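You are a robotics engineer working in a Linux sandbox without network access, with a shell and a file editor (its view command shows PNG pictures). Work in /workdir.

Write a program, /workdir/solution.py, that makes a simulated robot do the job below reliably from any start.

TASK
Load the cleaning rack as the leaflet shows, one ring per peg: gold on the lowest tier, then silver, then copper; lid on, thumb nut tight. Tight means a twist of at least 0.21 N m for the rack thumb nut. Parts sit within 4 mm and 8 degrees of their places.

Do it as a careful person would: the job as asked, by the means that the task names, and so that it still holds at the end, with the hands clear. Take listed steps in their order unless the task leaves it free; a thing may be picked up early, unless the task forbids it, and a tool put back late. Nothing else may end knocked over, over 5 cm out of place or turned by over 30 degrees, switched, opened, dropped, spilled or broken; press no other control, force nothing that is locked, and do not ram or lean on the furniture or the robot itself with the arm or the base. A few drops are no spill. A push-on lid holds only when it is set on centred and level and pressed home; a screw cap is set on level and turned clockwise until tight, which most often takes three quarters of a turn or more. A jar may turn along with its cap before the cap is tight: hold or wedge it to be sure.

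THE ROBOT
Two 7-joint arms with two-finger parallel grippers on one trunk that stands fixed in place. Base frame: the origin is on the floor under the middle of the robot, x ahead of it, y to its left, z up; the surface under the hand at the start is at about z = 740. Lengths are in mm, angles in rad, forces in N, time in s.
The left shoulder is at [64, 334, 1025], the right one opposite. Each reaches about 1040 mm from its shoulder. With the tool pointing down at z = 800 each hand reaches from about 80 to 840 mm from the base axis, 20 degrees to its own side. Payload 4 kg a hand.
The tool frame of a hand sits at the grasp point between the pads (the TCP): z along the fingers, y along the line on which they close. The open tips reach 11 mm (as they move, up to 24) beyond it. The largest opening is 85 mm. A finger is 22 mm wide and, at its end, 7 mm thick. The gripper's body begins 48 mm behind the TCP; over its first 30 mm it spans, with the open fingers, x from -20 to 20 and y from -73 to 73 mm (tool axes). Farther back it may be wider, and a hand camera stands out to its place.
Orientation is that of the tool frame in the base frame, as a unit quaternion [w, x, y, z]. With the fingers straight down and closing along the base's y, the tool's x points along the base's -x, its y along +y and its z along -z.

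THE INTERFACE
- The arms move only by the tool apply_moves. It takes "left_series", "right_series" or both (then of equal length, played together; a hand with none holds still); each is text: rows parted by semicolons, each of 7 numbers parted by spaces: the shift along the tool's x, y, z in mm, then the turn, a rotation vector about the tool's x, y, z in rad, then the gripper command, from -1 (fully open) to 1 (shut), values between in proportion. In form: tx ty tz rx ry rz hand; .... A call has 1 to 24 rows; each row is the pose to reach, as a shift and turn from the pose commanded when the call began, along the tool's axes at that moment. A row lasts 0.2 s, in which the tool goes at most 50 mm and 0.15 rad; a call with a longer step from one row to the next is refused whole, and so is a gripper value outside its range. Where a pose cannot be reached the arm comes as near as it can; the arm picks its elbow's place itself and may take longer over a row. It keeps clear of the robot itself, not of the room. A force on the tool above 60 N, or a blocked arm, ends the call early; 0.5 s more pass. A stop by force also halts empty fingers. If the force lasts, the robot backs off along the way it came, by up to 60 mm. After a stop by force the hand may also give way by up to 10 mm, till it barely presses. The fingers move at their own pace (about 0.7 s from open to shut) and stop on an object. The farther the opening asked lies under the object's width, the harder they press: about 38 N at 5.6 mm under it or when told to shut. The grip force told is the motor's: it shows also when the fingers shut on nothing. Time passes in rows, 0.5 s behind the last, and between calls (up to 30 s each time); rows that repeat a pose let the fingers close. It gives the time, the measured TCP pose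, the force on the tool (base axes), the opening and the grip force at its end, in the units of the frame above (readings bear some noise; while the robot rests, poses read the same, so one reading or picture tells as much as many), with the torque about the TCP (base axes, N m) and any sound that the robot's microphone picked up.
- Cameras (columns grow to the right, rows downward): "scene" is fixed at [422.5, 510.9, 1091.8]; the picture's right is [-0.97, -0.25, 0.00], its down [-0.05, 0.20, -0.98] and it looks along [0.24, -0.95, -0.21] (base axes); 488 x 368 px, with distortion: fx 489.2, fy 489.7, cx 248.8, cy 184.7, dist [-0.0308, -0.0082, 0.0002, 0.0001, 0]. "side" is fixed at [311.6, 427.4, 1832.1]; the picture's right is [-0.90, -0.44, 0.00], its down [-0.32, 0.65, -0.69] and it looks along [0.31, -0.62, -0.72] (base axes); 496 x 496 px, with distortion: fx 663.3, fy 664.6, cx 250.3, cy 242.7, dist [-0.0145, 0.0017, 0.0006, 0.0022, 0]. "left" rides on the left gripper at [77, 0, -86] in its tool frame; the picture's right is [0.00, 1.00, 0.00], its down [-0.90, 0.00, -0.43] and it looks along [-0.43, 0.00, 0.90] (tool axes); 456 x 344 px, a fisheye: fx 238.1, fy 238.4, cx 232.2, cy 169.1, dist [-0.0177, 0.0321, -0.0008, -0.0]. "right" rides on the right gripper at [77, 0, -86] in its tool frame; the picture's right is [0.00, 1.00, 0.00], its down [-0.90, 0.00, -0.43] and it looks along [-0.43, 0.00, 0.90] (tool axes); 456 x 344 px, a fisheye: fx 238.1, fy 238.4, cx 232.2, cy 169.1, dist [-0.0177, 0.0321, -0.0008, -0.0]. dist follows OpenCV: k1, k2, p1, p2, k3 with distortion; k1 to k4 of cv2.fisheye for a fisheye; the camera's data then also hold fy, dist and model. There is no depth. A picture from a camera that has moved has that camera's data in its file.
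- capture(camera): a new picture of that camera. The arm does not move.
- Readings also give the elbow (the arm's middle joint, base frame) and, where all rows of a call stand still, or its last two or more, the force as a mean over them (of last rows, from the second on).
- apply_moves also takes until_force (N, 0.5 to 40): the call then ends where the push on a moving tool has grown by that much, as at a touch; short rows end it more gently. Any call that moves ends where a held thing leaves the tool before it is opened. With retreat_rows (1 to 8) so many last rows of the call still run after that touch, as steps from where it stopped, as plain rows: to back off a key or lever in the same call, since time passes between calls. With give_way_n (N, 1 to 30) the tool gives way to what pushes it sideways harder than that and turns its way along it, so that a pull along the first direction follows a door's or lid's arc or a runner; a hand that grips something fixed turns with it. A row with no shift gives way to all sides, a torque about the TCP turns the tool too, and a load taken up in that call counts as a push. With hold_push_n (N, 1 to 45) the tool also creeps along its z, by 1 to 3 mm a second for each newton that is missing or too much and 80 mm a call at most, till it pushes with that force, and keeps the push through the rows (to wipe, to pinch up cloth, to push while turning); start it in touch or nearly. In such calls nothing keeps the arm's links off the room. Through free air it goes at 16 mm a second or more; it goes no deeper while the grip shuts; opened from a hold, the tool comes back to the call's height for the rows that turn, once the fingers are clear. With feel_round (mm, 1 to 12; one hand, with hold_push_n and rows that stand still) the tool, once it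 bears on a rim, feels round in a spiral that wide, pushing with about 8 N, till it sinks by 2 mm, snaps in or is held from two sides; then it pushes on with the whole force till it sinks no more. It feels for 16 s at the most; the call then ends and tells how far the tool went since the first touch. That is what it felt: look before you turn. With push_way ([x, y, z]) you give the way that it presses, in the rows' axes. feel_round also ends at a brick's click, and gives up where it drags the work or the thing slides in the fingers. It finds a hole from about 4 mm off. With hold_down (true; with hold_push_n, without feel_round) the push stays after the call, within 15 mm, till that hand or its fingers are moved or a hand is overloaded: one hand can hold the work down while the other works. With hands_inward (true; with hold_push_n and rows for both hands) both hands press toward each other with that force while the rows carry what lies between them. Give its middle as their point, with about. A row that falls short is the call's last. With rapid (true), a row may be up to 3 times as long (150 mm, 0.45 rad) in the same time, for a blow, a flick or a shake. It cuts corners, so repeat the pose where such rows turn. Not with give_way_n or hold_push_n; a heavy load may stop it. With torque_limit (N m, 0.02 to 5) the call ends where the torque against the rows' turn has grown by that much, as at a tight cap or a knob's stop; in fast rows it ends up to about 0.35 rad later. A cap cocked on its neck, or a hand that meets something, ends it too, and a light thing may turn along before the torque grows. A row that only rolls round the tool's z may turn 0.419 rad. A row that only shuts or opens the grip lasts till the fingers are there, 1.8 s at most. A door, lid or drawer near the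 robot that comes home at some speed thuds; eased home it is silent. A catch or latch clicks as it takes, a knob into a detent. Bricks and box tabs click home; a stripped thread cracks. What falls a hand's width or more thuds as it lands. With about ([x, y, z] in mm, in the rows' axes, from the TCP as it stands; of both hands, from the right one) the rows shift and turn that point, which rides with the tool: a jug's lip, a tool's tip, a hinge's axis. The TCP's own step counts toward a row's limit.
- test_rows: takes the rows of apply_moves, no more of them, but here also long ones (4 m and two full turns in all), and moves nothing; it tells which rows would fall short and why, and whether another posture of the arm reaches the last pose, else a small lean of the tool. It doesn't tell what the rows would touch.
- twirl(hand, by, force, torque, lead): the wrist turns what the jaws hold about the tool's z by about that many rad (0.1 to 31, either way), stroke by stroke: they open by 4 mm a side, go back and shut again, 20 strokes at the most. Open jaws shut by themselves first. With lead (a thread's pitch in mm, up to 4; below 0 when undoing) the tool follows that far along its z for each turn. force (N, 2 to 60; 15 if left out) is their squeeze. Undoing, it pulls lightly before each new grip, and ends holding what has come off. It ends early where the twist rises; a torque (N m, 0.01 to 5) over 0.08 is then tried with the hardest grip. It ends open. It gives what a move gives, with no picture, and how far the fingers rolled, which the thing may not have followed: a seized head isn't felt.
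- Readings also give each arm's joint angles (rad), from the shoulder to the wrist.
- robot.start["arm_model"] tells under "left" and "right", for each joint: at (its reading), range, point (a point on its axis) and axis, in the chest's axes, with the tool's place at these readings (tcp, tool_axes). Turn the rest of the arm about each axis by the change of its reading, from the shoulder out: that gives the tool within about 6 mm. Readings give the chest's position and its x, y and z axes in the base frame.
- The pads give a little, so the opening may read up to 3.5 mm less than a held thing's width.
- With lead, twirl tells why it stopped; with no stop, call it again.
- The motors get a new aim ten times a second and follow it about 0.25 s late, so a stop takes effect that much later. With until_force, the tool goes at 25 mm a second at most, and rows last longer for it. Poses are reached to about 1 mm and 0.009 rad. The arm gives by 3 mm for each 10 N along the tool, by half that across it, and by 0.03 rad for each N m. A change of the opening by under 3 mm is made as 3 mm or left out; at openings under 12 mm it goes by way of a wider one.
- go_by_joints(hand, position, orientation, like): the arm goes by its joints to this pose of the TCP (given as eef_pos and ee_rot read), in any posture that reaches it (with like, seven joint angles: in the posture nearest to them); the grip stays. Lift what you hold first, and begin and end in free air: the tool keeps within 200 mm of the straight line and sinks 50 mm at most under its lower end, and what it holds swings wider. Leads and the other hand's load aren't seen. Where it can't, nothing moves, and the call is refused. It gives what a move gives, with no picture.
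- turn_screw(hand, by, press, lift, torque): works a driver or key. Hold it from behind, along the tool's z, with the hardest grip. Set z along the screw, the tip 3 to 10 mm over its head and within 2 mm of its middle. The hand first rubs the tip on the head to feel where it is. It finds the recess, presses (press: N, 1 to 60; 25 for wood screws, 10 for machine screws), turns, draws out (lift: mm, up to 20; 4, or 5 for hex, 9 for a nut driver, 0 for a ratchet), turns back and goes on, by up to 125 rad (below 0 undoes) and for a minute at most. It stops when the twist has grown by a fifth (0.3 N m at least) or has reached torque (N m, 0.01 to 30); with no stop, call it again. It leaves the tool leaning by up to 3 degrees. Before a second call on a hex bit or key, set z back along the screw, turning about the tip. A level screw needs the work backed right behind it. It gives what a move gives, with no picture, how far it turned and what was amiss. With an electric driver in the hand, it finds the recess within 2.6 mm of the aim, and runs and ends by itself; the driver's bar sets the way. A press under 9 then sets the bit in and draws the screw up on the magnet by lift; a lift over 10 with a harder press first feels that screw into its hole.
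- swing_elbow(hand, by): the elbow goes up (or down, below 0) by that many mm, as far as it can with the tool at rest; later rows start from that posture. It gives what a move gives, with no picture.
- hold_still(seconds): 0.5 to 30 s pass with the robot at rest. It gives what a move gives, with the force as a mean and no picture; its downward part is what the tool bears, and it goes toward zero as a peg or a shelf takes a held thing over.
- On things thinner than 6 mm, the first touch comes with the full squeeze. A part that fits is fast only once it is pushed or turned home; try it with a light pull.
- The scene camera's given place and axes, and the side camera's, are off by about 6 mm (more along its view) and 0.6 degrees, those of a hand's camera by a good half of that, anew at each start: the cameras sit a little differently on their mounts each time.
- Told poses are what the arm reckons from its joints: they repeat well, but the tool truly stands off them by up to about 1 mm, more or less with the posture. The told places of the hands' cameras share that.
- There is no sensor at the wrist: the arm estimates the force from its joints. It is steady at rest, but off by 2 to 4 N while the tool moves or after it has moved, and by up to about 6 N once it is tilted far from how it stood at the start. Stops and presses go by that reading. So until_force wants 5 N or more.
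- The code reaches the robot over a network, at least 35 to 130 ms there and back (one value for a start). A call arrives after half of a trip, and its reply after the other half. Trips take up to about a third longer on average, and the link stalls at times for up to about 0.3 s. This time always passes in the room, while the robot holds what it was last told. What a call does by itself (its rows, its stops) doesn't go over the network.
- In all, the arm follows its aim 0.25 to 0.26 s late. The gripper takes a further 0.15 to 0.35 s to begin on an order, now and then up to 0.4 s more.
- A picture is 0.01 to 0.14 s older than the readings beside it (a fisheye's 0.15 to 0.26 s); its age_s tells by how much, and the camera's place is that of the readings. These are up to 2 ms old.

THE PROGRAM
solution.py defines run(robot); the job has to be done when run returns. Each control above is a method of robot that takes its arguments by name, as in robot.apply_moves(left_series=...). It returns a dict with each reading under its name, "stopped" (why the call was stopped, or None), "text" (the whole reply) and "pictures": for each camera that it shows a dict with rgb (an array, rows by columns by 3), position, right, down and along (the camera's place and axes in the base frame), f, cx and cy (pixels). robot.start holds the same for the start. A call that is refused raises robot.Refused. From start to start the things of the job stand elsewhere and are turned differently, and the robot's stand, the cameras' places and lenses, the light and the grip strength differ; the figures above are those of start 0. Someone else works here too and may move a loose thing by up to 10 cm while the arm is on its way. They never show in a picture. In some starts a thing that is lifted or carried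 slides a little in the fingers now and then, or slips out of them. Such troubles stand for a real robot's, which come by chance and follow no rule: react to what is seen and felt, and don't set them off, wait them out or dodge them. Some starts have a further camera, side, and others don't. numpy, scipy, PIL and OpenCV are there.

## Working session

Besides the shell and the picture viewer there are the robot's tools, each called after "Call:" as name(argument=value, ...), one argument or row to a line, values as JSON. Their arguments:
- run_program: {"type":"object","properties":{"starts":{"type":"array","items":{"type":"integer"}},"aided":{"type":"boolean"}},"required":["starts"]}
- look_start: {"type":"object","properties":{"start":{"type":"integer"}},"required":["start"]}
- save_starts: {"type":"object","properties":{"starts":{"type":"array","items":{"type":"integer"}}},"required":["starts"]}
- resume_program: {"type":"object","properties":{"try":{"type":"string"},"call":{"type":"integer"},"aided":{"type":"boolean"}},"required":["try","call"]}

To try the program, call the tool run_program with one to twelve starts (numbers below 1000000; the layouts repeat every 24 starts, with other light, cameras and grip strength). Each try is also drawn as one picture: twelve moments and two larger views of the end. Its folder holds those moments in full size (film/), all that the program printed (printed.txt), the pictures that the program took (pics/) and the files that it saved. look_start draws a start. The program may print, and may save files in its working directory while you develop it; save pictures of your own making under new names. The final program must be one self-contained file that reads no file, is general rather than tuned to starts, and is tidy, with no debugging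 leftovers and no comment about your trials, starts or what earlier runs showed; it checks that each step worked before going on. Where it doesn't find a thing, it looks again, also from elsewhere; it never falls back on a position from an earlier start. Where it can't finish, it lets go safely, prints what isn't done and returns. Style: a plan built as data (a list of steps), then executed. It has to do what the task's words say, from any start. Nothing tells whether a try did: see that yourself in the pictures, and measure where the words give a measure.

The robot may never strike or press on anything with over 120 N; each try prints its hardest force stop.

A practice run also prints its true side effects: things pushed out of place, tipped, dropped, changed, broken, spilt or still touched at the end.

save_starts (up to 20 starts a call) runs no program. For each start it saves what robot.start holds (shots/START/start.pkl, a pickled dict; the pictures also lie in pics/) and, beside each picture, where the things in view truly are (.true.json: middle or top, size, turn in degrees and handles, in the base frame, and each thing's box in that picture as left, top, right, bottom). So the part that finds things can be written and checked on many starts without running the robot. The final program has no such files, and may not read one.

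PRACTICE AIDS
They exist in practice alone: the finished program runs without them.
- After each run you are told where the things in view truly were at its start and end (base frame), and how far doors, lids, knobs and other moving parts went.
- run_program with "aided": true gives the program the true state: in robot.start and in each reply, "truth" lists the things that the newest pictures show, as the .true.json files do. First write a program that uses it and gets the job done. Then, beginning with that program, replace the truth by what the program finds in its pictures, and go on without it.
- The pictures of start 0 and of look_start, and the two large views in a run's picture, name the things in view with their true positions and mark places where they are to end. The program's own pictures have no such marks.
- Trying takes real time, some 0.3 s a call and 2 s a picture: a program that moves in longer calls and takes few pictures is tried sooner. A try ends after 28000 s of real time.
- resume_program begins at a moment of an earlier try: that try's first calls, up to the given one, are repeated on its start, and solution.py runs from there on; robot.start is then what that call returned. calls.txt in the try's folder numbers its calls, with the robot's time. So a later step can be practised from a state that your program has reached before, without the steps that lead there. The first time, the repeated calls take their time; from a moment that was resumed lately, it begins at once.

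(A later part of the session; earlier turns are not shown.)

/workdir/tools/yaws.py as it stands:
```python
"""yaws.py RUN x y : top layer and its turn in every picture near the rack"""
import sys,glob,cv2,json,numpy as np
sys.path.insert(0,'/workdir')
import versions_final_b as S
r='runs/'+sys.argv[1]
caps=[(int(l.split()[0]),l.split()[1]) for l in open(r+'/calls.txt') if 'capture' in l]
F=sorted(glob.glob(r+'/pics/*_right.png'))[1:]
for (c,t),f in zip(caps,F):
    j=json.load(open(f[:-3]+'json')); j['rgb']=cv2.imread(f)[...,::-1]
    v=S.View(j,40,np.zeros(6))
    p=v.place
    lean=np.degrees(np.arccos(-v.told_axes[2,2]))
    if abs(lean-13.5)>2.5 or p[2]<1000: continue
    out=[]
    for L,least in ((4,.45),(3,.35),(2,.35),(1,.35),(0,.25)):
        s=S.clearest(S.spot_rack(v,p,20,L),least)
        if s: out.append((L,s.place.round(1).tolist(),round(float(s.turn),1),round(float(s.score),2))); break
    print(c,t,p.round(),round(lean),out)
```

Call:
run_program(
  starts=[778988,965670,541483,648838,546626,937186,358041,328952,709073,197115,307781,514141],
)

```text
start 778988: the program ran to its end; ended at 916 s after 475 calls; force stops 0; side effects: none; picture: runs/075_start778988/film.png
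truly, at the start (base frame, mm): cleaning rack stand middle [773.0, -447.0, 807.0], turned -108.0 degrees; peg tier middle [576.0, -622.0, 756.0], turned 6.0 degrees; plain gold ring middle [640.0, -228.0, 760.0], turned -90.0 degrees; plain gold ring middle [695.0, -332.0, 760.0], turned -90.0 degrees; plain gold ring middle [750.0, -280.0, 760.0], turned -90.0 degrees; peg tier middle [705.0, -595.0, 756.0], turned -65.0 degrees; plain silver ring middle [640.0, -280.0, 760.0], turned -90.0 degrees; plain silver ring middle [695.0, -228.0, 760.0], turned -90.0 degrees; plain silver ring middle [750.0, -332.0, 760.0], turned -90.0 degrees; peg tier middle [820.0, -595.0, 756.0], turned -40.0 degrees; plain copper ring middle [640.0, -332.0, 760.0], turned -90.0 degrees; plain copper ring middle [695.0, -280.0, 760.0], turned -90.0 degrees; plain copper ring middle [750.0, -228.0, 760.0], turned -90.0 degrees; rack lid middle [633.0, -448.0, 749.0], turned 149.0 degrees; rack thumb nut middle [552.0, -276.0, 749.0], turned -99.0 degrees; rouge bar middle [585.0, -115.0, 767.0], turned -96.0 degrees
truly, at the end (base frame, mm): cleaning rack stand middle [737.0, -429.0, 807.0], turned -114.0 degrees; peg tier middle [737.0, -429.0, 829.0], turned -164.0 degrees; plain gold ring middle [728.0, -399.0, 759.0], turned -163.0 degrees; plain gold ring middle [715.0, -452.0, 759.0], turned -47.0 degrees; plain gold ring middle [767.0, -436.0, 759.0], turned 77.0 degrees; peg tier middle [737.0, -429.0, 798.0], turned 75.0 degrees; plain silver ring middle [768.0, -437.0, 790.0], turned 79.0 degrees; plain silver ring middle [715.0, -450.0, 790.0], turned -45.0 degrees; plain silver ring middle [729.0, -399.0, 790.0], turned -165.0 degrees; peg tier middle [736.0, -429.0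, 767.0], turned 77.0 degrees; plain copper ring middle [728.0, -399.0, 821.0], turned 138.0 degrees; plain copper ring middle [716.0, -451.0, 821.0], turned -90.0 degrees; plain copper ring middle [768.0, -438.0, 821.0], turned 29.0 degrees; rack lid middle [737.0, -429.0, 853.0], turned 136.0 degrees; rack thumb nut middle [737.0, -429.0, 871.0], turned -150.0 degrees; rouge bar middle [585.0, -115.0, 767.0], turned -96.0 degrees
The rack is loaded.
The thumb nut took a twist of 0.32 N m.

start 965670: the program ran to its end; ended at 907 s after 463 calls; force stops 0; side effects: none; picture: runs/075_start965670/film.png
truly, at the start (base frame, mm): cleaning rack stand middle [726.0, -393.0, 807.0], turned -107.0 degrees; peg tier middle [528.0, -530.0, 756.0], turned -77.0 degrees; plain gold ring middle [640.0, -178.0, 760.0], turned -90.0 degrees; plain gold ring middle [695.0, -282.0, 760.0], turned -90.0 degrees; plain gold ring middle [750.0, -230.0, 760.0], turned -90.0 degrees; peg tier middle [672.0, -532.0, 756.0], turned -80.0 degrees; plain silver ring middle [640.0, -230.0, 760.0], turned -90.0 degrees; plain silver ring middle [695.0, -178.0, 760.0], turned -90.0 degrees; plain silver ring middle [750.0, -282.0, 760.0], turned -90.0 degrees; peg tier middle [815.0, -589.0, 756.0], turned -29.0 degrees; plain copper ring middle [640.0, -282.0, 760.0], turned -90.0 degrees; plain copper ring middle [695.0, -230.0, 760.0], turned -90.0 degrees; plain copper ring middle [750.0, -178.0, 760.0], turned -90.0 degrees; rack lid middle [583.0, -386.0, 749.0], turned -61.0 degrees; rack thumb nut middle [829.0, -292.0, 749.0], turned -67.0 degrees; transformer cover middle [565.0, -720.0, 766.0], turned -90.0 degrees
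truly, at the end (base frame, mm): cleaning rack stand middle [721.0, -396.0, 807.0], turned -110.0 degrees; peg tier middle [721.0, -396.0, 829.0], turned -162.0 degrees; plain gold ring middle [751.0, -400.0, 759.0], turned 85.0 degrees; plain gold ring middle [710.0, -368.0, 759.0], turned -160.0 degrees; plain gold ring middle [701.0, -420.0, 759.0], turned -38.0 degrees; peg tier middle [721.0, -396.0, 767.0], turned -158.0 degrees; plain silver ring middle [701.0, -418.0, 790.0], turned -40.0 degrees; plain silver ring middle [751.0, -403.0, 790.0], turned 80.0 degrees; plain silver ring middle [711.0, -366.0, 790.0], turned -116.0 degrees; peg tier middle [721.0, -396.0, 798.0], turned 78.0 degrees; plain copper ring middle [751.0, -401.0, 821.0], turned 31.0 degrees; plain copper ring middle [711.0, -366.0, 821.0], turned 154.0 degrees; plain copper ring middle [699.0, -418.0, 821.0], turned -43.0 degrees; rack lid middle [721.0, -396.0, 853.0], turned -42.0 degrees; rack thumb nut middle [721.0, -396.0, 871.0], turned -124.0 degrees; rouge bar middle [585.0, -65.0, 767.0], turned -96.0 degrees
The rack is loaded.
The thumb nut took a twist of 0.32 N m.

start 541483: the program ran to its end; ended at 1042 s after 637 calls; force stops 0; side effects: none; picture: runs/075_start541483/film.png
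truly, at the start (base frame, mm): cleaning rack stand middle [741.0, -376.0, 807.0], turned -146.0 degrees; peg tier middle [572.0, -550.0, 756.0], turned 101.0 degrees; plain gold ring middle [640.0, -178.0, 760.0], turned -90.0 degrees; plain gold ring middle [695.0, -282.0, 760.0], turned -90.0 degrees; plain gold ring middle [750.0, -230.0, 760.0], turned -90.0 degrees; peg tier middle [702.0, -530.0, 756.0], turned -74.0 degrees; plain silver ring middle [640.0, -230.0, 760.0], turned -90.0 degrees; plain silver ring middle [695.0, -178.0, 760.0], turned -90.0 degrees; plain silver ring middle [750.0, -282.0, 760.0], turned -90.0 degrees; peg tier middle [820.0, -545.0, 756.0], turned -40.0 degrees; plain copper ring middle [640.0, -283.0, 760.0], turned -68.0 degrees; plain copper ring middle [695.0, -230.0, 760.0], turned -90.0 degrees; plain copper ring middle [750.0, -178.0, 760.0], turned -90.0 degrees; rack lid middle [564.0, -411.0, 749.0], turned 40.0 degrees; rack thumb nut middle [841.0, -240.0, 749.0], turned -119.0 degrees; rouge bar middle [585.0, -65.0, 767.0], turned -96.0 degrees
truly, at the end (base frame, mm): cleaning rack stand middle [736.0, -377.0, 807.0], turned -156.0 degrees; peg tier middle [736.0, -377.0, 829.0], turned -164.0 degrees; plain gold ring middle [729.0, -347.0, 759.0], turned 147.0 degrees; plain gold ring middle [767.0, -384.0, 759.0], turned 65.0 degrees; plain gold ring middle [715.0, -399.0, 759.0], turned -44.0 degrees; peg tier middle [736.0, -377.0, 767.0], turned -165.0 degrees; plain silver ring middle [726.0, -347.0, 790.0], turned 145.0 degrees; plain silver ring middle [767.0, -384.0, 790.0], turned 80.0 degrees; plain silver ring middle [715.0, -399.0, 790.0], turned -1.0 degrees; peg tier middle [735.0, -377.0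, 798.0], turned -163.0 degrees; plain copper ring middle [727.0, -347.0, 821.0], turned 167.0 degrees; plain copper ring middle [767.0, -385.0, 821.0], turned 30.0 degrees; plain copper ring middle [715.0, -400.0, 821.0], turned -90.0 degrees; rack lid middle [736.0, -377.0, 853.0], turned 16.0 degrees; rack thumb nut middle [736.0, -377.0, 871.0], turned -178.0 degrees; rouge bar middle [585.0, -65.0, 767.0], turned -96.0 degrees
The rack is loaded.
The thumb nut took a twist of 0.32 N m.

start 648838: the program ran to its end; ended at 935 s after 488 calls; force stops 0; side effects: none; picture: runs/075_start648838/film.png
truly, at the start (base frame, mm): cleaning rack stand middle [771.0, -347.0, 807.0], turned 54.0 degrees; peg tier middle [554.0, -510.0, 756.0], turned -104.0 degrees; plain gold ring middle [640.0, -128.0, 760.0], turned -90.0 degrees; plain gold ring middle [695.0, -232.0, 760.0], turned -90.0 degrees; plain gold ring middle [749.0, -181.0, 760.0], turned -86.0 degrees; peg tier middle [682.0, -507.0, 756.0], turned -80.0 degrees; plain silver ring middle [640.0, -180.0, 760.0], turned -90.0 degrees; plain silver ring middle [695.0, -127.0, 760.0], turned -85.0 degrees; plain silver ring middle [750.0, -232.0, 760.0], turned -90.0 degrees; peg tier middle [813.0, -519.0, 756.0], turned -35.0 degrees; plain copper ring middle [640.0, -232.0, 760.0], turned -90.0 degrees; plain copper ring middle [695.0, -181.0, 760.0], turned -87.0 degrees; plain copper ring middle [750.0, -128.0, 760.0], turned -90.0 degrees; rack lid middle [585.0, -378.0, 749.0], turned 150.0 degrees; rack thumb nut middle [532.0, -201.0, 749.0], turned -17.0 degrees; rouge bar middle [585.0, -15.0, 767.0], turned -96.0 degrees
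truly, at the end (base frame, mm): cleaning rack stand middle [746.0, -345.0, 807.0], turned 47.0 degrees; peg tier middle [746.0, -345.0, 829.0], turned -159.0 degrees; plain gold ring middle [777.0, -351.0, 759.0], turned 34.0 degrees; plain gold ring middle [727.0, -369.0, 759.0], turned -43.0 degrees; plain gold ring middle [735.0, -315.0, 759.0], turned -151.0 degrees; peg tier middle [746.0, -345.0, 798.0], turned -159.0 degrees; plain silver ring middle [735.0, -316.0, 790.0], turned -155.0 degrees; plain silver ring middle [726.0, -369.0, 790.0], turned -31.0 degrees; plain silver ring middle [778.0, -350.0, 790.0], turned 79.0 degrees; peg tier middle [746.0, -345.0, 767.0], turned 81.0 degrees; plain copper ring middle [735.0, -315.0, 821.0], turned 152.0 degrees; plain copper ring middle [776.0, -350.0, 821.0], turned 35.0 degrees; plain copper ring middle [726.0, -369.0, 821.0], turned -86.0 degrees; rack lid middle [746.0, -345.0, 853.0], turned 140.0 degrees; rack thumb nut middle [746.0, -345.0, 871.0], turned -62.0 degrees; transformer cover middle [565.0, -670.0, 766.0], turned -90.0 degrees
The rack is loaded.
The thumb nut took a twist of 0.34 N m.

start 546626: the program ran to its end; ended at 976 s after 562 calls; force stops 0; side effects: none; picture: runs/075_start546626/film.png
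truly, at the start (base frame, mm): cleaning rack stand middle [742.0, -329.0, 807.0], turned 141.0 degrees; peg tier middle [555.0, -467.0, 756.0], turned -62.0 degrees; plain gold ring middle [640.0, -128.0, 760.0], turned -90.0 degrees; plain gold ring middle [695.0, -232.0, 760.0], turned -90.0 degrees; plain gold ring middle [749.0, -179.0, 760.0], turned -85.0 degrees; peg tier middle [689.0, -506.0, 756.0], turned -73.0 degrees; plain silver ring middle [640.0, -180.0, 760.0], turned -90.0 degrees; plain silver ring middle [695.0, -128.0, 760.0], turned -90.0 degrees; plain silver ring middle [750.0, -232.0, 760.0], turned -90.0 degrees; peg tier middle [820.0, -495.0, 756.0], turned -40.0 degrees; plain copper ring middle [640.0, -232.0, 760.0], turned -90.0 degrees; plain copper ring middle [695.0, -180.0, 760.0], turned -90.0 degrees; plain copper ring middle [750.0, -128.0, 760.0], turned -90.0 degrees; rack lid middle [568.0, -323.0, 749.0], turned 22.0 degrees; rack thumb nut middle [556.0, -207.0, 749.0], turned 140.0 degrees; rouge bar middle [585.0, -15.0, 767.0], turned -96.0 degrees
truly, at the end (base frame, mm): cleaning rack stand middle [740.0, -326.0, 807.0], turned 132.0 degrees; peg tier middle [740.0, -325.0, 798.0], turned -159.0 degrees; plain gold ring middle [728.0, -296.0, 759.0], turned 153.0 degrees; plain gold ring middle [771.0, -329.0, 759.0], turned 83.0 degrees; plain gold ring middle [721.0, -350.0, 759.0], turned -37.0 degrees; peg tier middle [740.0, -325.0, 829.0], turned -157.0 degrees; plain silver ring middle [719.0, -349.0, 790.0], turned -87.0 degrees; plain silver ring middle [771.0, -330.0, 790.0], turned 36.0 degrees; plain silver ring middle [728.0, -296.0, 790.0], turned -115.0 degrees; peg tier middle [740.0, -325.0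, 767.0], turned -158.0 degrees; plain copper ring middle [722.0, -350.0, 821.0], turned -86.0 degrees; plain copper ring middle [729.0, -296.0, 821.0], turned 160.0 degrees; plain copper ring middle [771.0, -328.0, 821.0], turned 38.0 degrees; rack lid middle [740.0, -326.0, 853.0], turned 22.0 degrees; rack thumb nut middle [740.0, -326.0, 871.0], turned 88.0 degrees; transformer cover middle [565.0, -670.0, 766.0], turned -90.0 degrees
tier 2 on the rod: not yet (the tier is not where it was)
The rack is loaded.
The thumb nut took a twist of 0.28 N m.

start 937186: the program ran to its end; ended at 886 s after 469 calls; force stops 0; side effects: none; picture: runs/075_start937186/film.png
truly, at the start (base frame, mm): cleaning rack stand middle [722.0, -375.0, 807.0], turned -140.0 degrees; peg tier middle [560.0, -605.0, 756.0], turned 54.0 degrees; plain gold ring middle [640.0, -178.0, 760.0], turned -90.0 degrees; plain gold ring middle [695.0, -282.0, 760.0], turned -90.0 degrees; plain gold ring middle [750.0, -230.0, 760.0], turned -90.0 degrees; peg tier middle [705.0, -545.0, 756.0], turned -65.0 degrees; plain silver ring middle [640.0, -230.0, 760.0], turned -90.0 degrees; plain silver ring middle [695.0, -178.0, 760.0], turned -90.0 degrees; plain silver ring middle [750.0, -282.0, 760.0], turned -90.0 degrees; peg tier middle [820.0, -545.0, 756.0], turned -40.0 degrees; plain copper ring middle [640.0, -282.0, 760.0], turned -90.0 degrees; plain copper ring middle [695.0, -230.0, 760.0], turned -90.0 degrees; plain copper ring middle [750.0, -178.0, 760.0], turned -90.0 degrees; rack lid middle [587.0, -404.0, 749.0], turned -96.0 degrees; rack thumb nut middle [547.0, -273.0, 749.0], turned -131.0 degrees; rouge bar middle [585.0, -65.0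, 767.0], turned -96.0 degrees
truly, at the end (base frame, mm): cleaning rack stand middle [721.0, -379.0, 807.0], turned -139.0 degrees; peg tier middle [721.0, -379.0, 829.0], turned -34.0 degrees; plain gold ring middle [708.0, -351.0, 759.0], turned -152.0 degrees; plain gold ring middle [753.0, -381.0, 759.0], turned 86.0 degrees; plain gold ring middle [705.0, -404.0, 759.0], turned -33.0 degrees; peg tier middle [721.0, -379.0, 767.0], turned -154.0 degrees; plain silver ring middle [707.0, -351.0, 790.0], turned -151.0 degrees; plain silver ring middle [752.0, -382.0, 790.0], turned 87.0 degrees; plain silver ring middle [703.0, -405.0, 790.0], turned 13.0 degrees; peg tier middle [721.0, -379.0, 798.0], turned -154.0 degrees; plain copper ring middle [704.0, -404.0, 821.0], turned -35.0 degrees; plain copper ring middle [708.0, -352.0, 821.0], turned -154.0 degrees; plain copper ring middle [752.0, -382.0, 821.0], turned 85.0 degrees; rack lid middle [721.0, -379.0, 853.0], turned -95.0 degrees; rack thumb nut middle [721.0, -379.0, 871.0], turned -164.0 degrees; rouge bar middle [585.0, -65.0, 767.0], turned -96.0 degrees
The rack is loaded.
The thumb nut took a twist of 0.26 N m.

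start 358041: the program ran to its end; ended at 908 s after 478 calls; force stops 0; side effects: none; picture: runs/075_start358041/film.png
truly, at the start (base frame, mm): cleaning rack stand middle [757.0, -442.0, 807.0], turned 154.0 degrees; peg tier middle [561.0, -591.0, 756.0], turned -94.0 degrees; plain gold ring middle [640.0, -228.0, 760.0], turned -90.0 degrees; plain gold ring middle [695.0, -332.0, 760.0], turned -90.0 degrees; plain gold ring middle [750.0, -280.0, 760.0], turned -90.0 degrees; peg tier middle [691.0, -603.0, 756.0], turned -69.0 degrees; plain silver ring middle [640.0, -280.0, 760.0], turned -90.0 degrees; plain silver ring middle [695.0, -228.0, 760.0], turned -90.0 degrees; plain silver ring middle [750.0, -332.0, 760.0], turned -90.0 degrees; peg tier middle [820.0, -595.0, 756.0], turned -40.0 degrees; plain copper ring middle [640.0, -332.0, 760.0], turned -90.0 degrees; plain copper ring middle [695.0, -280.0, 760.0], turned -90.0 degrees; plain copper ring middle [750.0, -228.0, 760.0], turned -90.0 degrees; rack lid middle [564.0, -417.0, 749.0], turned -10.0 degrees; rack thumb nut middle [550.0, -308.0, 749.0], turned -71.0 degrees; rouge bar middle [585.0, -115.0, 767.0], turned -96.0 degrees
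truly, at the end (base frame, mm): cleaning rack stand middle [736.0, -445.0, 807.0], turned 154.0 degrees; peg tier middle [736.0, -446.0, 829.0], turned 81.0 degrees; plain gold ring middle [767.0, -451.0, 759.0], turned 88.0 degrees; plain gold ring middle [717.0, -469.0, 759.0], turned -42.0 degrees; plain gold ring middle [724.0, -416.0, 759.0], turned -159.0 degrees; peg tier middle [735.0, -445.0, 798.0], turned -159.0 degrees; plain silver ring middle [724.0, -417.0, 790.0], turned -157.0 degrees; plain silver ring middle [716.0, -469.0, 790.0], turned -36.0 degrees; plain silver ring middle [767.0, -450.0, 790.0], turned 84.0 degrees; peg tier middle [735.0, -445.0, 767.0], turned 81.0 degrees; plain copper ring middle [767.0, -451.0, 821.0], turned 33.0 degrees; plain copper ring middle [716.0, -470.0, 821.0], turned -38.0 degrees; plain copper ring middle [724.0, -417.0, 821.0], turned 157.0 degrees; rack lid middle [736.0, -446.0, 853.0], turned -40.0 degrees; rack thumb nut middle [736.0, -445.0, 871.0], turned -115.0 degrees; rouge bar middle [585.0, -115.0, 767.0], turned -96.0 degrees
The rack is loaded.
The thumb nut took a twist of 0.33 N m.

start 328952: the program ran to its end; ended at 904 s after 456 calls; force stops 0; side effects: none; picture: runs/075_start328952/film.png
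truly, at the start (base frame, mm): cleaning rack stand middle [707.0, -356.0, 807.0], turned 9.0 degrees; peg tier middle [567.0, -422.0, 756.0], turned -119.0 degrees; plain gold ring middle [640.0, -128.0, 760.0], turned -90.0 degrees; plain gold ring middle [695.0, -232.0, 760.0], turned -90.0 degrees; plain gold ring middle [750.0, -180.0, 760.0], turned -90.0 degrees; peg tier middle [705.0, -495.0, 756.0], turned -65.0 degrees; plain silver ring middle [640.0, -180.0, 760.0], turned -90.0 degrees; plain silver ring middle [695.0, -128.0, 760.0], turned -90.0 degrees; plain silver ring middle [750.0, -232.0, 760.0], turned -90.0 degrees; peg tier middle [820.0, -495.0, 756.0], turned -40.0 degrees; plain copper ring middle [640.0, -232.0, 760.0], turned -90.0 degrees; plain copper ring middle [695.0, -181.0, 760.0], turned -72.0 degrees; plain copper ring middle [750.0, -128.0, 760.0], turned -90.0 degrees; rack lid middle [542.0, -262.0, 749.0], turned 155.0 degrees; rack thumb nut middle [819.0, -264.0, 749.0], turned 101.0 degrees; transformer cover middle [565.0, -670.0, 766.0], turned -90.0 degrees
truly, at the end (base frame, mm): cleaning rack stand middle [716.0, -354.0, 807.0], turned 9.0 degrees; peg tier middle [716.0, -354.0, 798.0], turned -28.0 degrees; plain gold ring middle [700.0, -381.0, 759.0], turned -79.0 degrees; plain gold ring middle [748.0, -354.0, 759.0], turned 83.0 degrees; plain gold ring middle [700.0, -327.0, 759.0], turned 163.0 degrees; peg tier middle [716.0, -354.0, 767.0], turned 90.0 degrees; plain silver ring middle [702.0, -381.0, 790.0], turned -26.0 degrees; plain silver ring middle [700.0, -327.0, 790.0], turned -145.0 degrees; plain silver ring middle [748.0, -353.0, 790.0], turned 97.0 degrees; peg tier middle [716.0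, -354.0, 829.0], turned 84.0 degrees; plain copper ring middle [704.0, -325.0, 821.0], turned 155.0 degrees; plain copper ring middle [699.0, -378.0, 821.0], turned -67.0 degrees; plain copper ring middle [748.0, -358.0, 821.0], turned 37.0 degrees; rack lid middle [716.0, -354.0, 853.0], turned 144.0 degrees; rack thumb nut middle [716.0, -354.0, 871.0], turned 96.0 degrees; transformer cover middle [565.0, -670.0, 766.0], turned -90.0 degrees
The rack is loaded.
The thumb nut took a twist of 0.34 N m.

start 709073: the program ran to its end; ended at 930 s after 468 calls; force stops 0; side effects: none; picture: runs/075_start709073/film.png
truly, at the start (base frame, mm): cleaning rack stand middle [693.0, -359.0, 807.0], turned 176.0 degrees; peg tier middle [672.0, -528.0, 756.0], turned -98.0 degrees; plain gold ring middle [640.0, -128.0, 760.0], turned -90.0 degrees; plain gold ring middle [695.0, -232.0, 760.0], turned -90.0 degrees; plain gold ring middle [750.0, -180.0, 760.0], turned -90.0 degrees; peg tier middle [819.0, -354.0, 756.0], turned 83.0 degrees; plain silver ring middle [640.0, -180.0, 760.0], turned -90.0 degrees; plain silver ring middle [695.0, -127.0, 760.0], turned -93.0 degrees; plain silver ring middle [750.0, -232.0, 760.0], turned -90.0 degrees; peg tier middle [805.0, -534.0, 756.0], turned -52.0 degrees; plain copper ring middle [640.0, -232.0, 760.0], turned -90.0 degrees; plain copper ring middle [695.0, -180.0, 760.0], turned -90.0 degrees; plain copper ring middle [750.0, -128.0, 760.0], turned -90.0 degrees; rack lid middle [568.0, -351.0, 749.0], turned -178.0 degrees; rack thumb nut middle [559.0, -203.0, 749.0], turned -97.0 degrees; rouge bar middle [585.0, -15.0, 767.0], turned -96.0 degrees
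truly, at the end (base frame, mm): cleaning rack stand middle [694.0, -360.0, 807.0], turned 175.0 degrees; peg tier middle [693.0, -360.0, 798.0], turned 85.0 degrees; plain gold ring middle [676.0, -386.0, 759.0], turned -82.0 degrees; plain gold ring middle [725.0, -362.0, 759.0], turned 84.0 degrees; plain gold ring middle [680.0, -333.0, 759.0], turned 160.0 degrees; peg tier middle [694.0, -360.0, 767.0], turned -34.0 degrees; plain silver ring middle [675.0, -386.0, 790.0], turned -33.0 degrees; plain silver ring middle [680.0, -332.0, 790.0], turned -155.0 degrees; plain silver ring middle [725.0, -364.0, 790.0], turned 85.0 degrees; peg tier middle [693.0, -360.0, 829.0], turned -156.0 degrees; plain copper ring middle [675.0, -386.0, 821.0], turned -77.0 degrees; plain copper ring middle [724.0, -363.0, 821.0], turned 40.0 degrees; plain copper ring middle [680.0, -333.0, 821.0], turned 159.0 degrees; rack lid middle [693.0, -360.0, 853.0], turned -156.0 degrees; rack thumb nut middle [694.0, -360.0, 871.0], turned -144.0 degrees; transformer cover middle [565.0, -670.0, 766.0], turned -90.0 degrees
The rack is loaded.
The thumb nut took a twist of 0.33 N m.

start 197115: the program ran to its end; ended at 870 s after 455 calls; force stops 0; side effects: none; picture: runs/075_start197115/film.png
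truly, at the start (base frame, mm): cleaning rack stand middle [714.0, -352.0, 807.0], turned -75.0 degrees; peg tier middle [567.0, -548.0, 756.0], turned 100.0 degrees; plain gold ring middle [640.0, -128.0, 760.0], turned -90.0 degrees; plain gold ring middle [695.0, -232.0, 760.0], turned -90.0 degrees; plain gold ring middle [750.0, -180.0, 760.0], turned -90.0 degrees; peg tier middle [705.0, -495.0, 756.0], turned -65.0 degrees; plain silver ring middle [640.0, -180.0, 760.0], turned -90.0 degrees; plain silver ring middle [695.0, -128.0, 760.0], turned -90.0 degrees; plain silver ring middle [750.0, -232.0, 760.0], turned -90.0 degrees; peg tier middle [820.0, -495.0, 756.0], turned -40.0 degrees; plain copper ring middle [640.0, -232.0, 760.0], turned -90.0 degrees; plain copper ring middle [695.0, -180.0, 760.0], turned -90.0 degrees; plain copper ring middle [750.0, -128.0, 760.0], turned -90.0 degrees; rack lid middle [585.0, -341.0, 749.0], turned -96.0 degrees; rack thumb nut middle [575.0, -237.0, 749.0], turned -109.0 degrees; rouge bar middle [585.0, -15.0, 767.0], turned -96.0 degrees
truly, at the end (base frame, mm): cleaning rack stand middle [708.0, -355.0, 807.0], turned -75.0 degrees; peg tier middle [707.0, -355.0, 829.0], turned -152.0 degrees; plain gold ring middle [739.0, -354.0, 759.0], turned 94.0 degrees; plain gold ring middle [692.0, -328.0, 759.0], turned -152.0 degrees; plain gold ring middle [692.0, -381.0, 759.0], turned -76.0 degrees; peg tier middle [708.0, -354.0, 767.0], turned -150.0 degrees; plain silver ring middle [692.0, -382.0, 790.0], turned -77.0 degrees; plain silver ring middle [690.0, -329.0, 790.0], turned 165.0 degrees; plain silver ring middle [739.0, -355.0, 790.0], turned 136.0 degrees; peg tier middle [707.0,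 -355.0, 798.0], turned 91.0 degrees; plain copper ring middle [691.0, -327.0, 821.0], turned 161.0 degrees; plain copper ring middle [692.0, -381.0, 821.0], turned -79.0 degrees; plain copper ring middle [739.0, -357.0, 821.0], turned 43.0 degrees; rack lid middle [708.0, -355.0, 853.0], turned -92.0 degrees; rack thumb nut middle [708.0, -355.0, 871.0], turned -149.0 degrees; transformer cover middle [565.0, -670.0, 766.0], turned -90.0 degrees
The rack is loaded.
The thumb nut took a twist of 0.33 N m.

start 307781: the program ran to its end; ended at 931 s after 482 calls; force stops 0; side effects: none; picture: runs/075_start307781/film.png
truly, at the start (base frame, mm): cleaning rack stand middle [690.0, -449.0, 807.0], turned -8.0 degrees; peg tier middle [567.0, -646.0, 756.0], turned -51.0 degrees; plain gold ring middle [640.0, -228.0, 760.0], turned -90.0 degrees; plain gold ring middle [695.0, -332.0, 760.0], turned -90.0 degrees; plain gold ring middle [750.0, -280.0, 760.0], turned -90.0 degrees; peg tier middle [808.0, -469.0, 756.0], turned -90.0 degrees; plain silver ring middle [640.0, -280.0, 760.0], turned -90.0 degrees; plain silver ring middle [695.0, -228.0, 760.0], turned -90.0 degrees; plain silver ring middle [750.0, -332.0, 760.0], turned -90.0 degrees; peg tier middle [762.0, -648.0, 756.0], turned 20.0 degrees; plain copper ring middle [640.0, -332.0, 760.0], turned -90.0 degrees; plain copper ring middle [695.0, -279.0, 760.0], turned -88.0 degrees; plain copper ring middle [751.0, -229.0, 760.0], turned -87.0 degrees; rack lid middle [570.0, -448.0, 749.0], turned 6.0 degrees; rack thumb nut middle [565.0, -236.0, 749.0], turned 60.0 degrees; rouge bar middle [585.0, -115.0, 767.0], turned -96.0 degrees
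truly, at the end (base frame, mm): cleaning rack stand middle [690.0, -451.0, 807.0], turned -10.0 degrees; peg tier middle [690.0, -451.0, 829.0], turned 79.0 degrees; plain gold ring middle [721.0, -459.0, 759.0], turned 86.0 degrees; plain gold ring middle [669.0, -474.0, 759.0], turned -45.0 degrees; plain gold ring middle [681.0, -421.0, 759.0], turned -160.0 degrees; peg tier middle [690.0, -451.0, 767.0], turned 78.0 degrees; plain silver ring middle [680.0, -422.0, 790.0], turned -154.0 degrees; plain silver ring middle [669.0, -475.0, 790.0], turned -88.0 degrees; plain silver ring middle [721.0, -459.0, 790.0], turned 124.0 degrees; peg tier middle [690.0, -451.0, 798.0], turned -162.0 degrees; plain copper ring middle [720.0, -458.0, 821.0], turned 77.0 degrees; plain copper ring middle [669.0, -475.0, 821.0], turned -85.0 degrees; plain copper ring middle [679.0, -422.0, 821.0], turned 156.0 degrees; rack lid middle [690.0, -451.0, 853.0], turned 19.0 degrees; rack thumb nut middle [690.0, -451.0, 871.0], turned 8.0 degrees; rouge bar middle [585.0, -115.0, 767.0], turned -96.0 degrees
The rack is loaded.
The thumb nut took a twist of 0.33 N m.

start 514141: the program ran to its end; ended at 932 s after 491 calls; force stops 0; side effects: none; picture: runs/075_start514141/film.png
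truly, at the start (base frame, mm): cleaning rack stand middle [685.0, -404.0, 807.0], turned 157.0 degrees; peg tier middle [571.0, -584.0, 756.0], turned 18.0 degrees; plain gold ring middle [640.0, -178.0, 760.0], turned -90.0 degrees; plain gold ring middle [695.0, -282.0, 760.0], turned -90.0 degrees; plain gold ring middle [750.0, -230.0, 760.0], turned -90.0 degrees; peg tier middle [705.0, -545.0, 756.0], turned -65.0 degrees; plain silver ring middle [640.0, -230.0, 760.0], turned -90.0 degrees; plain silver ring middle [696.0, -177.0, 760.0], turned -93.0 degrees; plain silver ring middle [750.0, -282.0, 760.0], turned -90.0 degrees; peg tier middle [829.0, -559.0, 756.0], turned 3.0 degrees; plain copper ring middle [640.0, -282.0, 760.0], turned -90.0 degrees; plain copper ring middle [695.0, -230.0, 760.0], turned -90.0 degrees; plain copper ring middle [750.0, -178.0, 760.0], turned -90.0 degrees; rack lid middle [544.0, -221.0, 749.0], turned -165.0 degrees; rack thumb nut middle [808.0, -421.0, 749.0], turned -111.0 degrees; rouge bar middle [585.0, -65.0, 767.0], turned -96.0 degrees
truly, at the end (base frame, mm): cleaning rack stand middle [681.0, -402.0, 807.0], turned 155.0 degrees; peg tier middle [681.0, -402.0, 829.0], turned -40.0 degrees; plain gold ring middle [663.0, -427.0, 759.0], turned -88.0 degrees; plain gold ring middle [712.0, -407.0, 759.0], turned 82.0 degrees; plain gold ring middle [669.0, -373.0, 759.0], turned -157.0 degrees; peg tier middle [681.0, -402.0, 798.0], turned 78.0 degrees; plain silver ring middle [712.0, -409.0, 790.0], turned 80.0 degrees; plain silver ring middle [671.0, -373.0, 790.0], turned -160.0 degrees; plain silver ring middle [661.0, -425.0, 790.0], turned 4.0 degrees; peg tier middle [681.0, -402.0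, 767.0], turned 82.0 degrees; plain copper ring middle [662.0, -426.0, 821.0], turned -40.0 degrees; plain copper ring middle [712.0, -407.0, 821.0], turned 35.0 degrees; plain copper ring middle [671.0, -373.0, 821.0], turned 156.0 degrees; rack lid middle [682.0, -403.0, 853.0], turned -160.0 degrees; rack thumb nut middle [681.0, -402.0, 871.0], turned 143.0 degrees; rouge bar middle [585.0, -65.0, 767.0], turned -96.0 degrees
tier 2 on the rod: not yet (the tier is not where it was)
The rack is loaded.
The thumb nut took a twist of 0.34 N m.
```

```bash
cd /workdir; for r in 075_start541483 075_start546626 075_start328952; do echo == $r; python3 tools/yaws.py $r | awk '{print $1,$2,$(NF-5),$(NF-4),$(NF-3),$(NF-2),$(NF-1),$NF}' | tail -16; done
```

```text
== 075_start541483
242 457.2 [ 732. -371. 1061.] 14 []
250 473.2 [(3, [736.5, -370.3, 814.0], 117.5, 0.79)]
261 493.0 [(3, [736.7, -371.0, 814.0], 117.7, 0.81)]
269 507.9 [(3, [736.4, -371.7, 814.0], 117.5, 0.76)]
280 527.0 [(3, [736.7, -371.2, 814.0], 117.6, 0.76)]
288 541.9 [(3, [736.5, -370.3, 814.0], 117.4, 0.71)]
302 567.4 [(3, [737.0, -371.1, 814.0], 117.2, 0.73)]
313 587.2 [(3, [737.0, -371.1, 814.0], 117.3, 0.73)]
323 609.2 [(3, [737.1, -371.0, 814.0], 117.3, 0.72)]
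334 628.1 [(3, [737.6, -370.8, 814.0], 117.0, 0.47)]
336 630.1 [ 732. -374. 1061.] 15 []
344 645.6 [(4, [736.5, -371.4, 845.0], 57.4, 0.73)]
355 663.9 [(4, [735.7, -371.1, 845.0], 57.4, 0.74)]
357 665.8 [(4, [737.9, -371.6, 845.0], 57.3, 0.46)]
368 689.3 [(4, [735.6, -373.4, 845.0], 54.9, 0.76)]
635 1039.5 [(4, [736.0, -372.9, 845.0], 45.7, 0.71)]
== 075_start546626
268 495.8 [ 734. -328. 1060.] 15 []
276 511.6 [(3, [737.6, -326.4, 814.0], 119.9, 0.9)]
287 530.6 [(3, [737.6, -326.5, 814.0], -0.2, 0.9)]
295 545.4 [(3, [737.7, -326.6, 814.0], -0.0, 0.84)]
306 564.4 [(3, [737.7, -326.8, 814.0], 119.7, 0.87)]
314 579.5 [(3, [737.9, -326.5, 814.0], -0.1, 0.86)]
328 604.3 [(3, [736.0, -327.0, 814.0], 0.6, 0.82)]
339 623.8 [(3, [736.1, -326.8, 814.0], 0.3, 0.77)]
347 638.7 [(3, [736.7, -326.5, 814.0], 0.6, 0.75)]
358 658.1 [(3, [736.6, -325.9, 814.0], 0.3, 0.51)]
360 660.0 [ 734. -325. 1061.] 15 []
368 675.2 [(4, [737.0, -326.2, 845.0], 0.4, 0.81)]
379 694.9 [(4, [737.0, -326.2, 845.0], 0.4, 0.81)]
381 696.8 [ 735. -327. 1060.] 14 []
391 718.5 [(4, [737.1, -325.6, 845.0], 0.5, 0.77)]
560 973.4 [(4, [738.0, -322.6, 845.0], 52.6, 0.78)]
== 075_start328952
245 485.9 [ 710. -352. 1060.] 14 []
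253 502.0 [(3, [712.8, -353.3, 814.0], 1.6, 0.89)]
264 521.7 [(3, [713.0, -353.6, 814.0], 1.5, 0.91)]
272 537.1 [(3, [712.9, -353.5, 814.0], 1.4, 0.88)]
283 556.5 [(3, [712.9, -353.4, 814.0], 1.4, 0.86)]
291 571.7 [(3, [713.3, -353.4, 814.0], 1.5, 0.76)]
305 598.2 [(3, [716.1, -355.5, 814.0], 119.1, 0.8)]
316 618.4 [(3, [716.4, -355.1, 814.0], 119.3, 0.87)]
326 642.0 [(3, [716.4, -355.1, 814.0], 119.2, 0.78)]
337 661.0 [(3, [716.2, -355.0, 814.0], 119.2, 0.54)]
339 663.0 [ 712. -354. 1061.] 14 []
346 677.7 [(4, [715.6, -354.6, 845.0], -1.2, 0.75)]
357 696.9 [(4, [715.4, -355.0, 845.0], -1.2, 0.73)]
359 698.9 [ 714. -353. 1060.] 14 []
369 721.4 [(4, [715.3, -353.1, 845.0], 55.0, 0.71)]
453 900.9 [(4, [716.4, -352.5, 845.0], 54.0, 0.68)]
```

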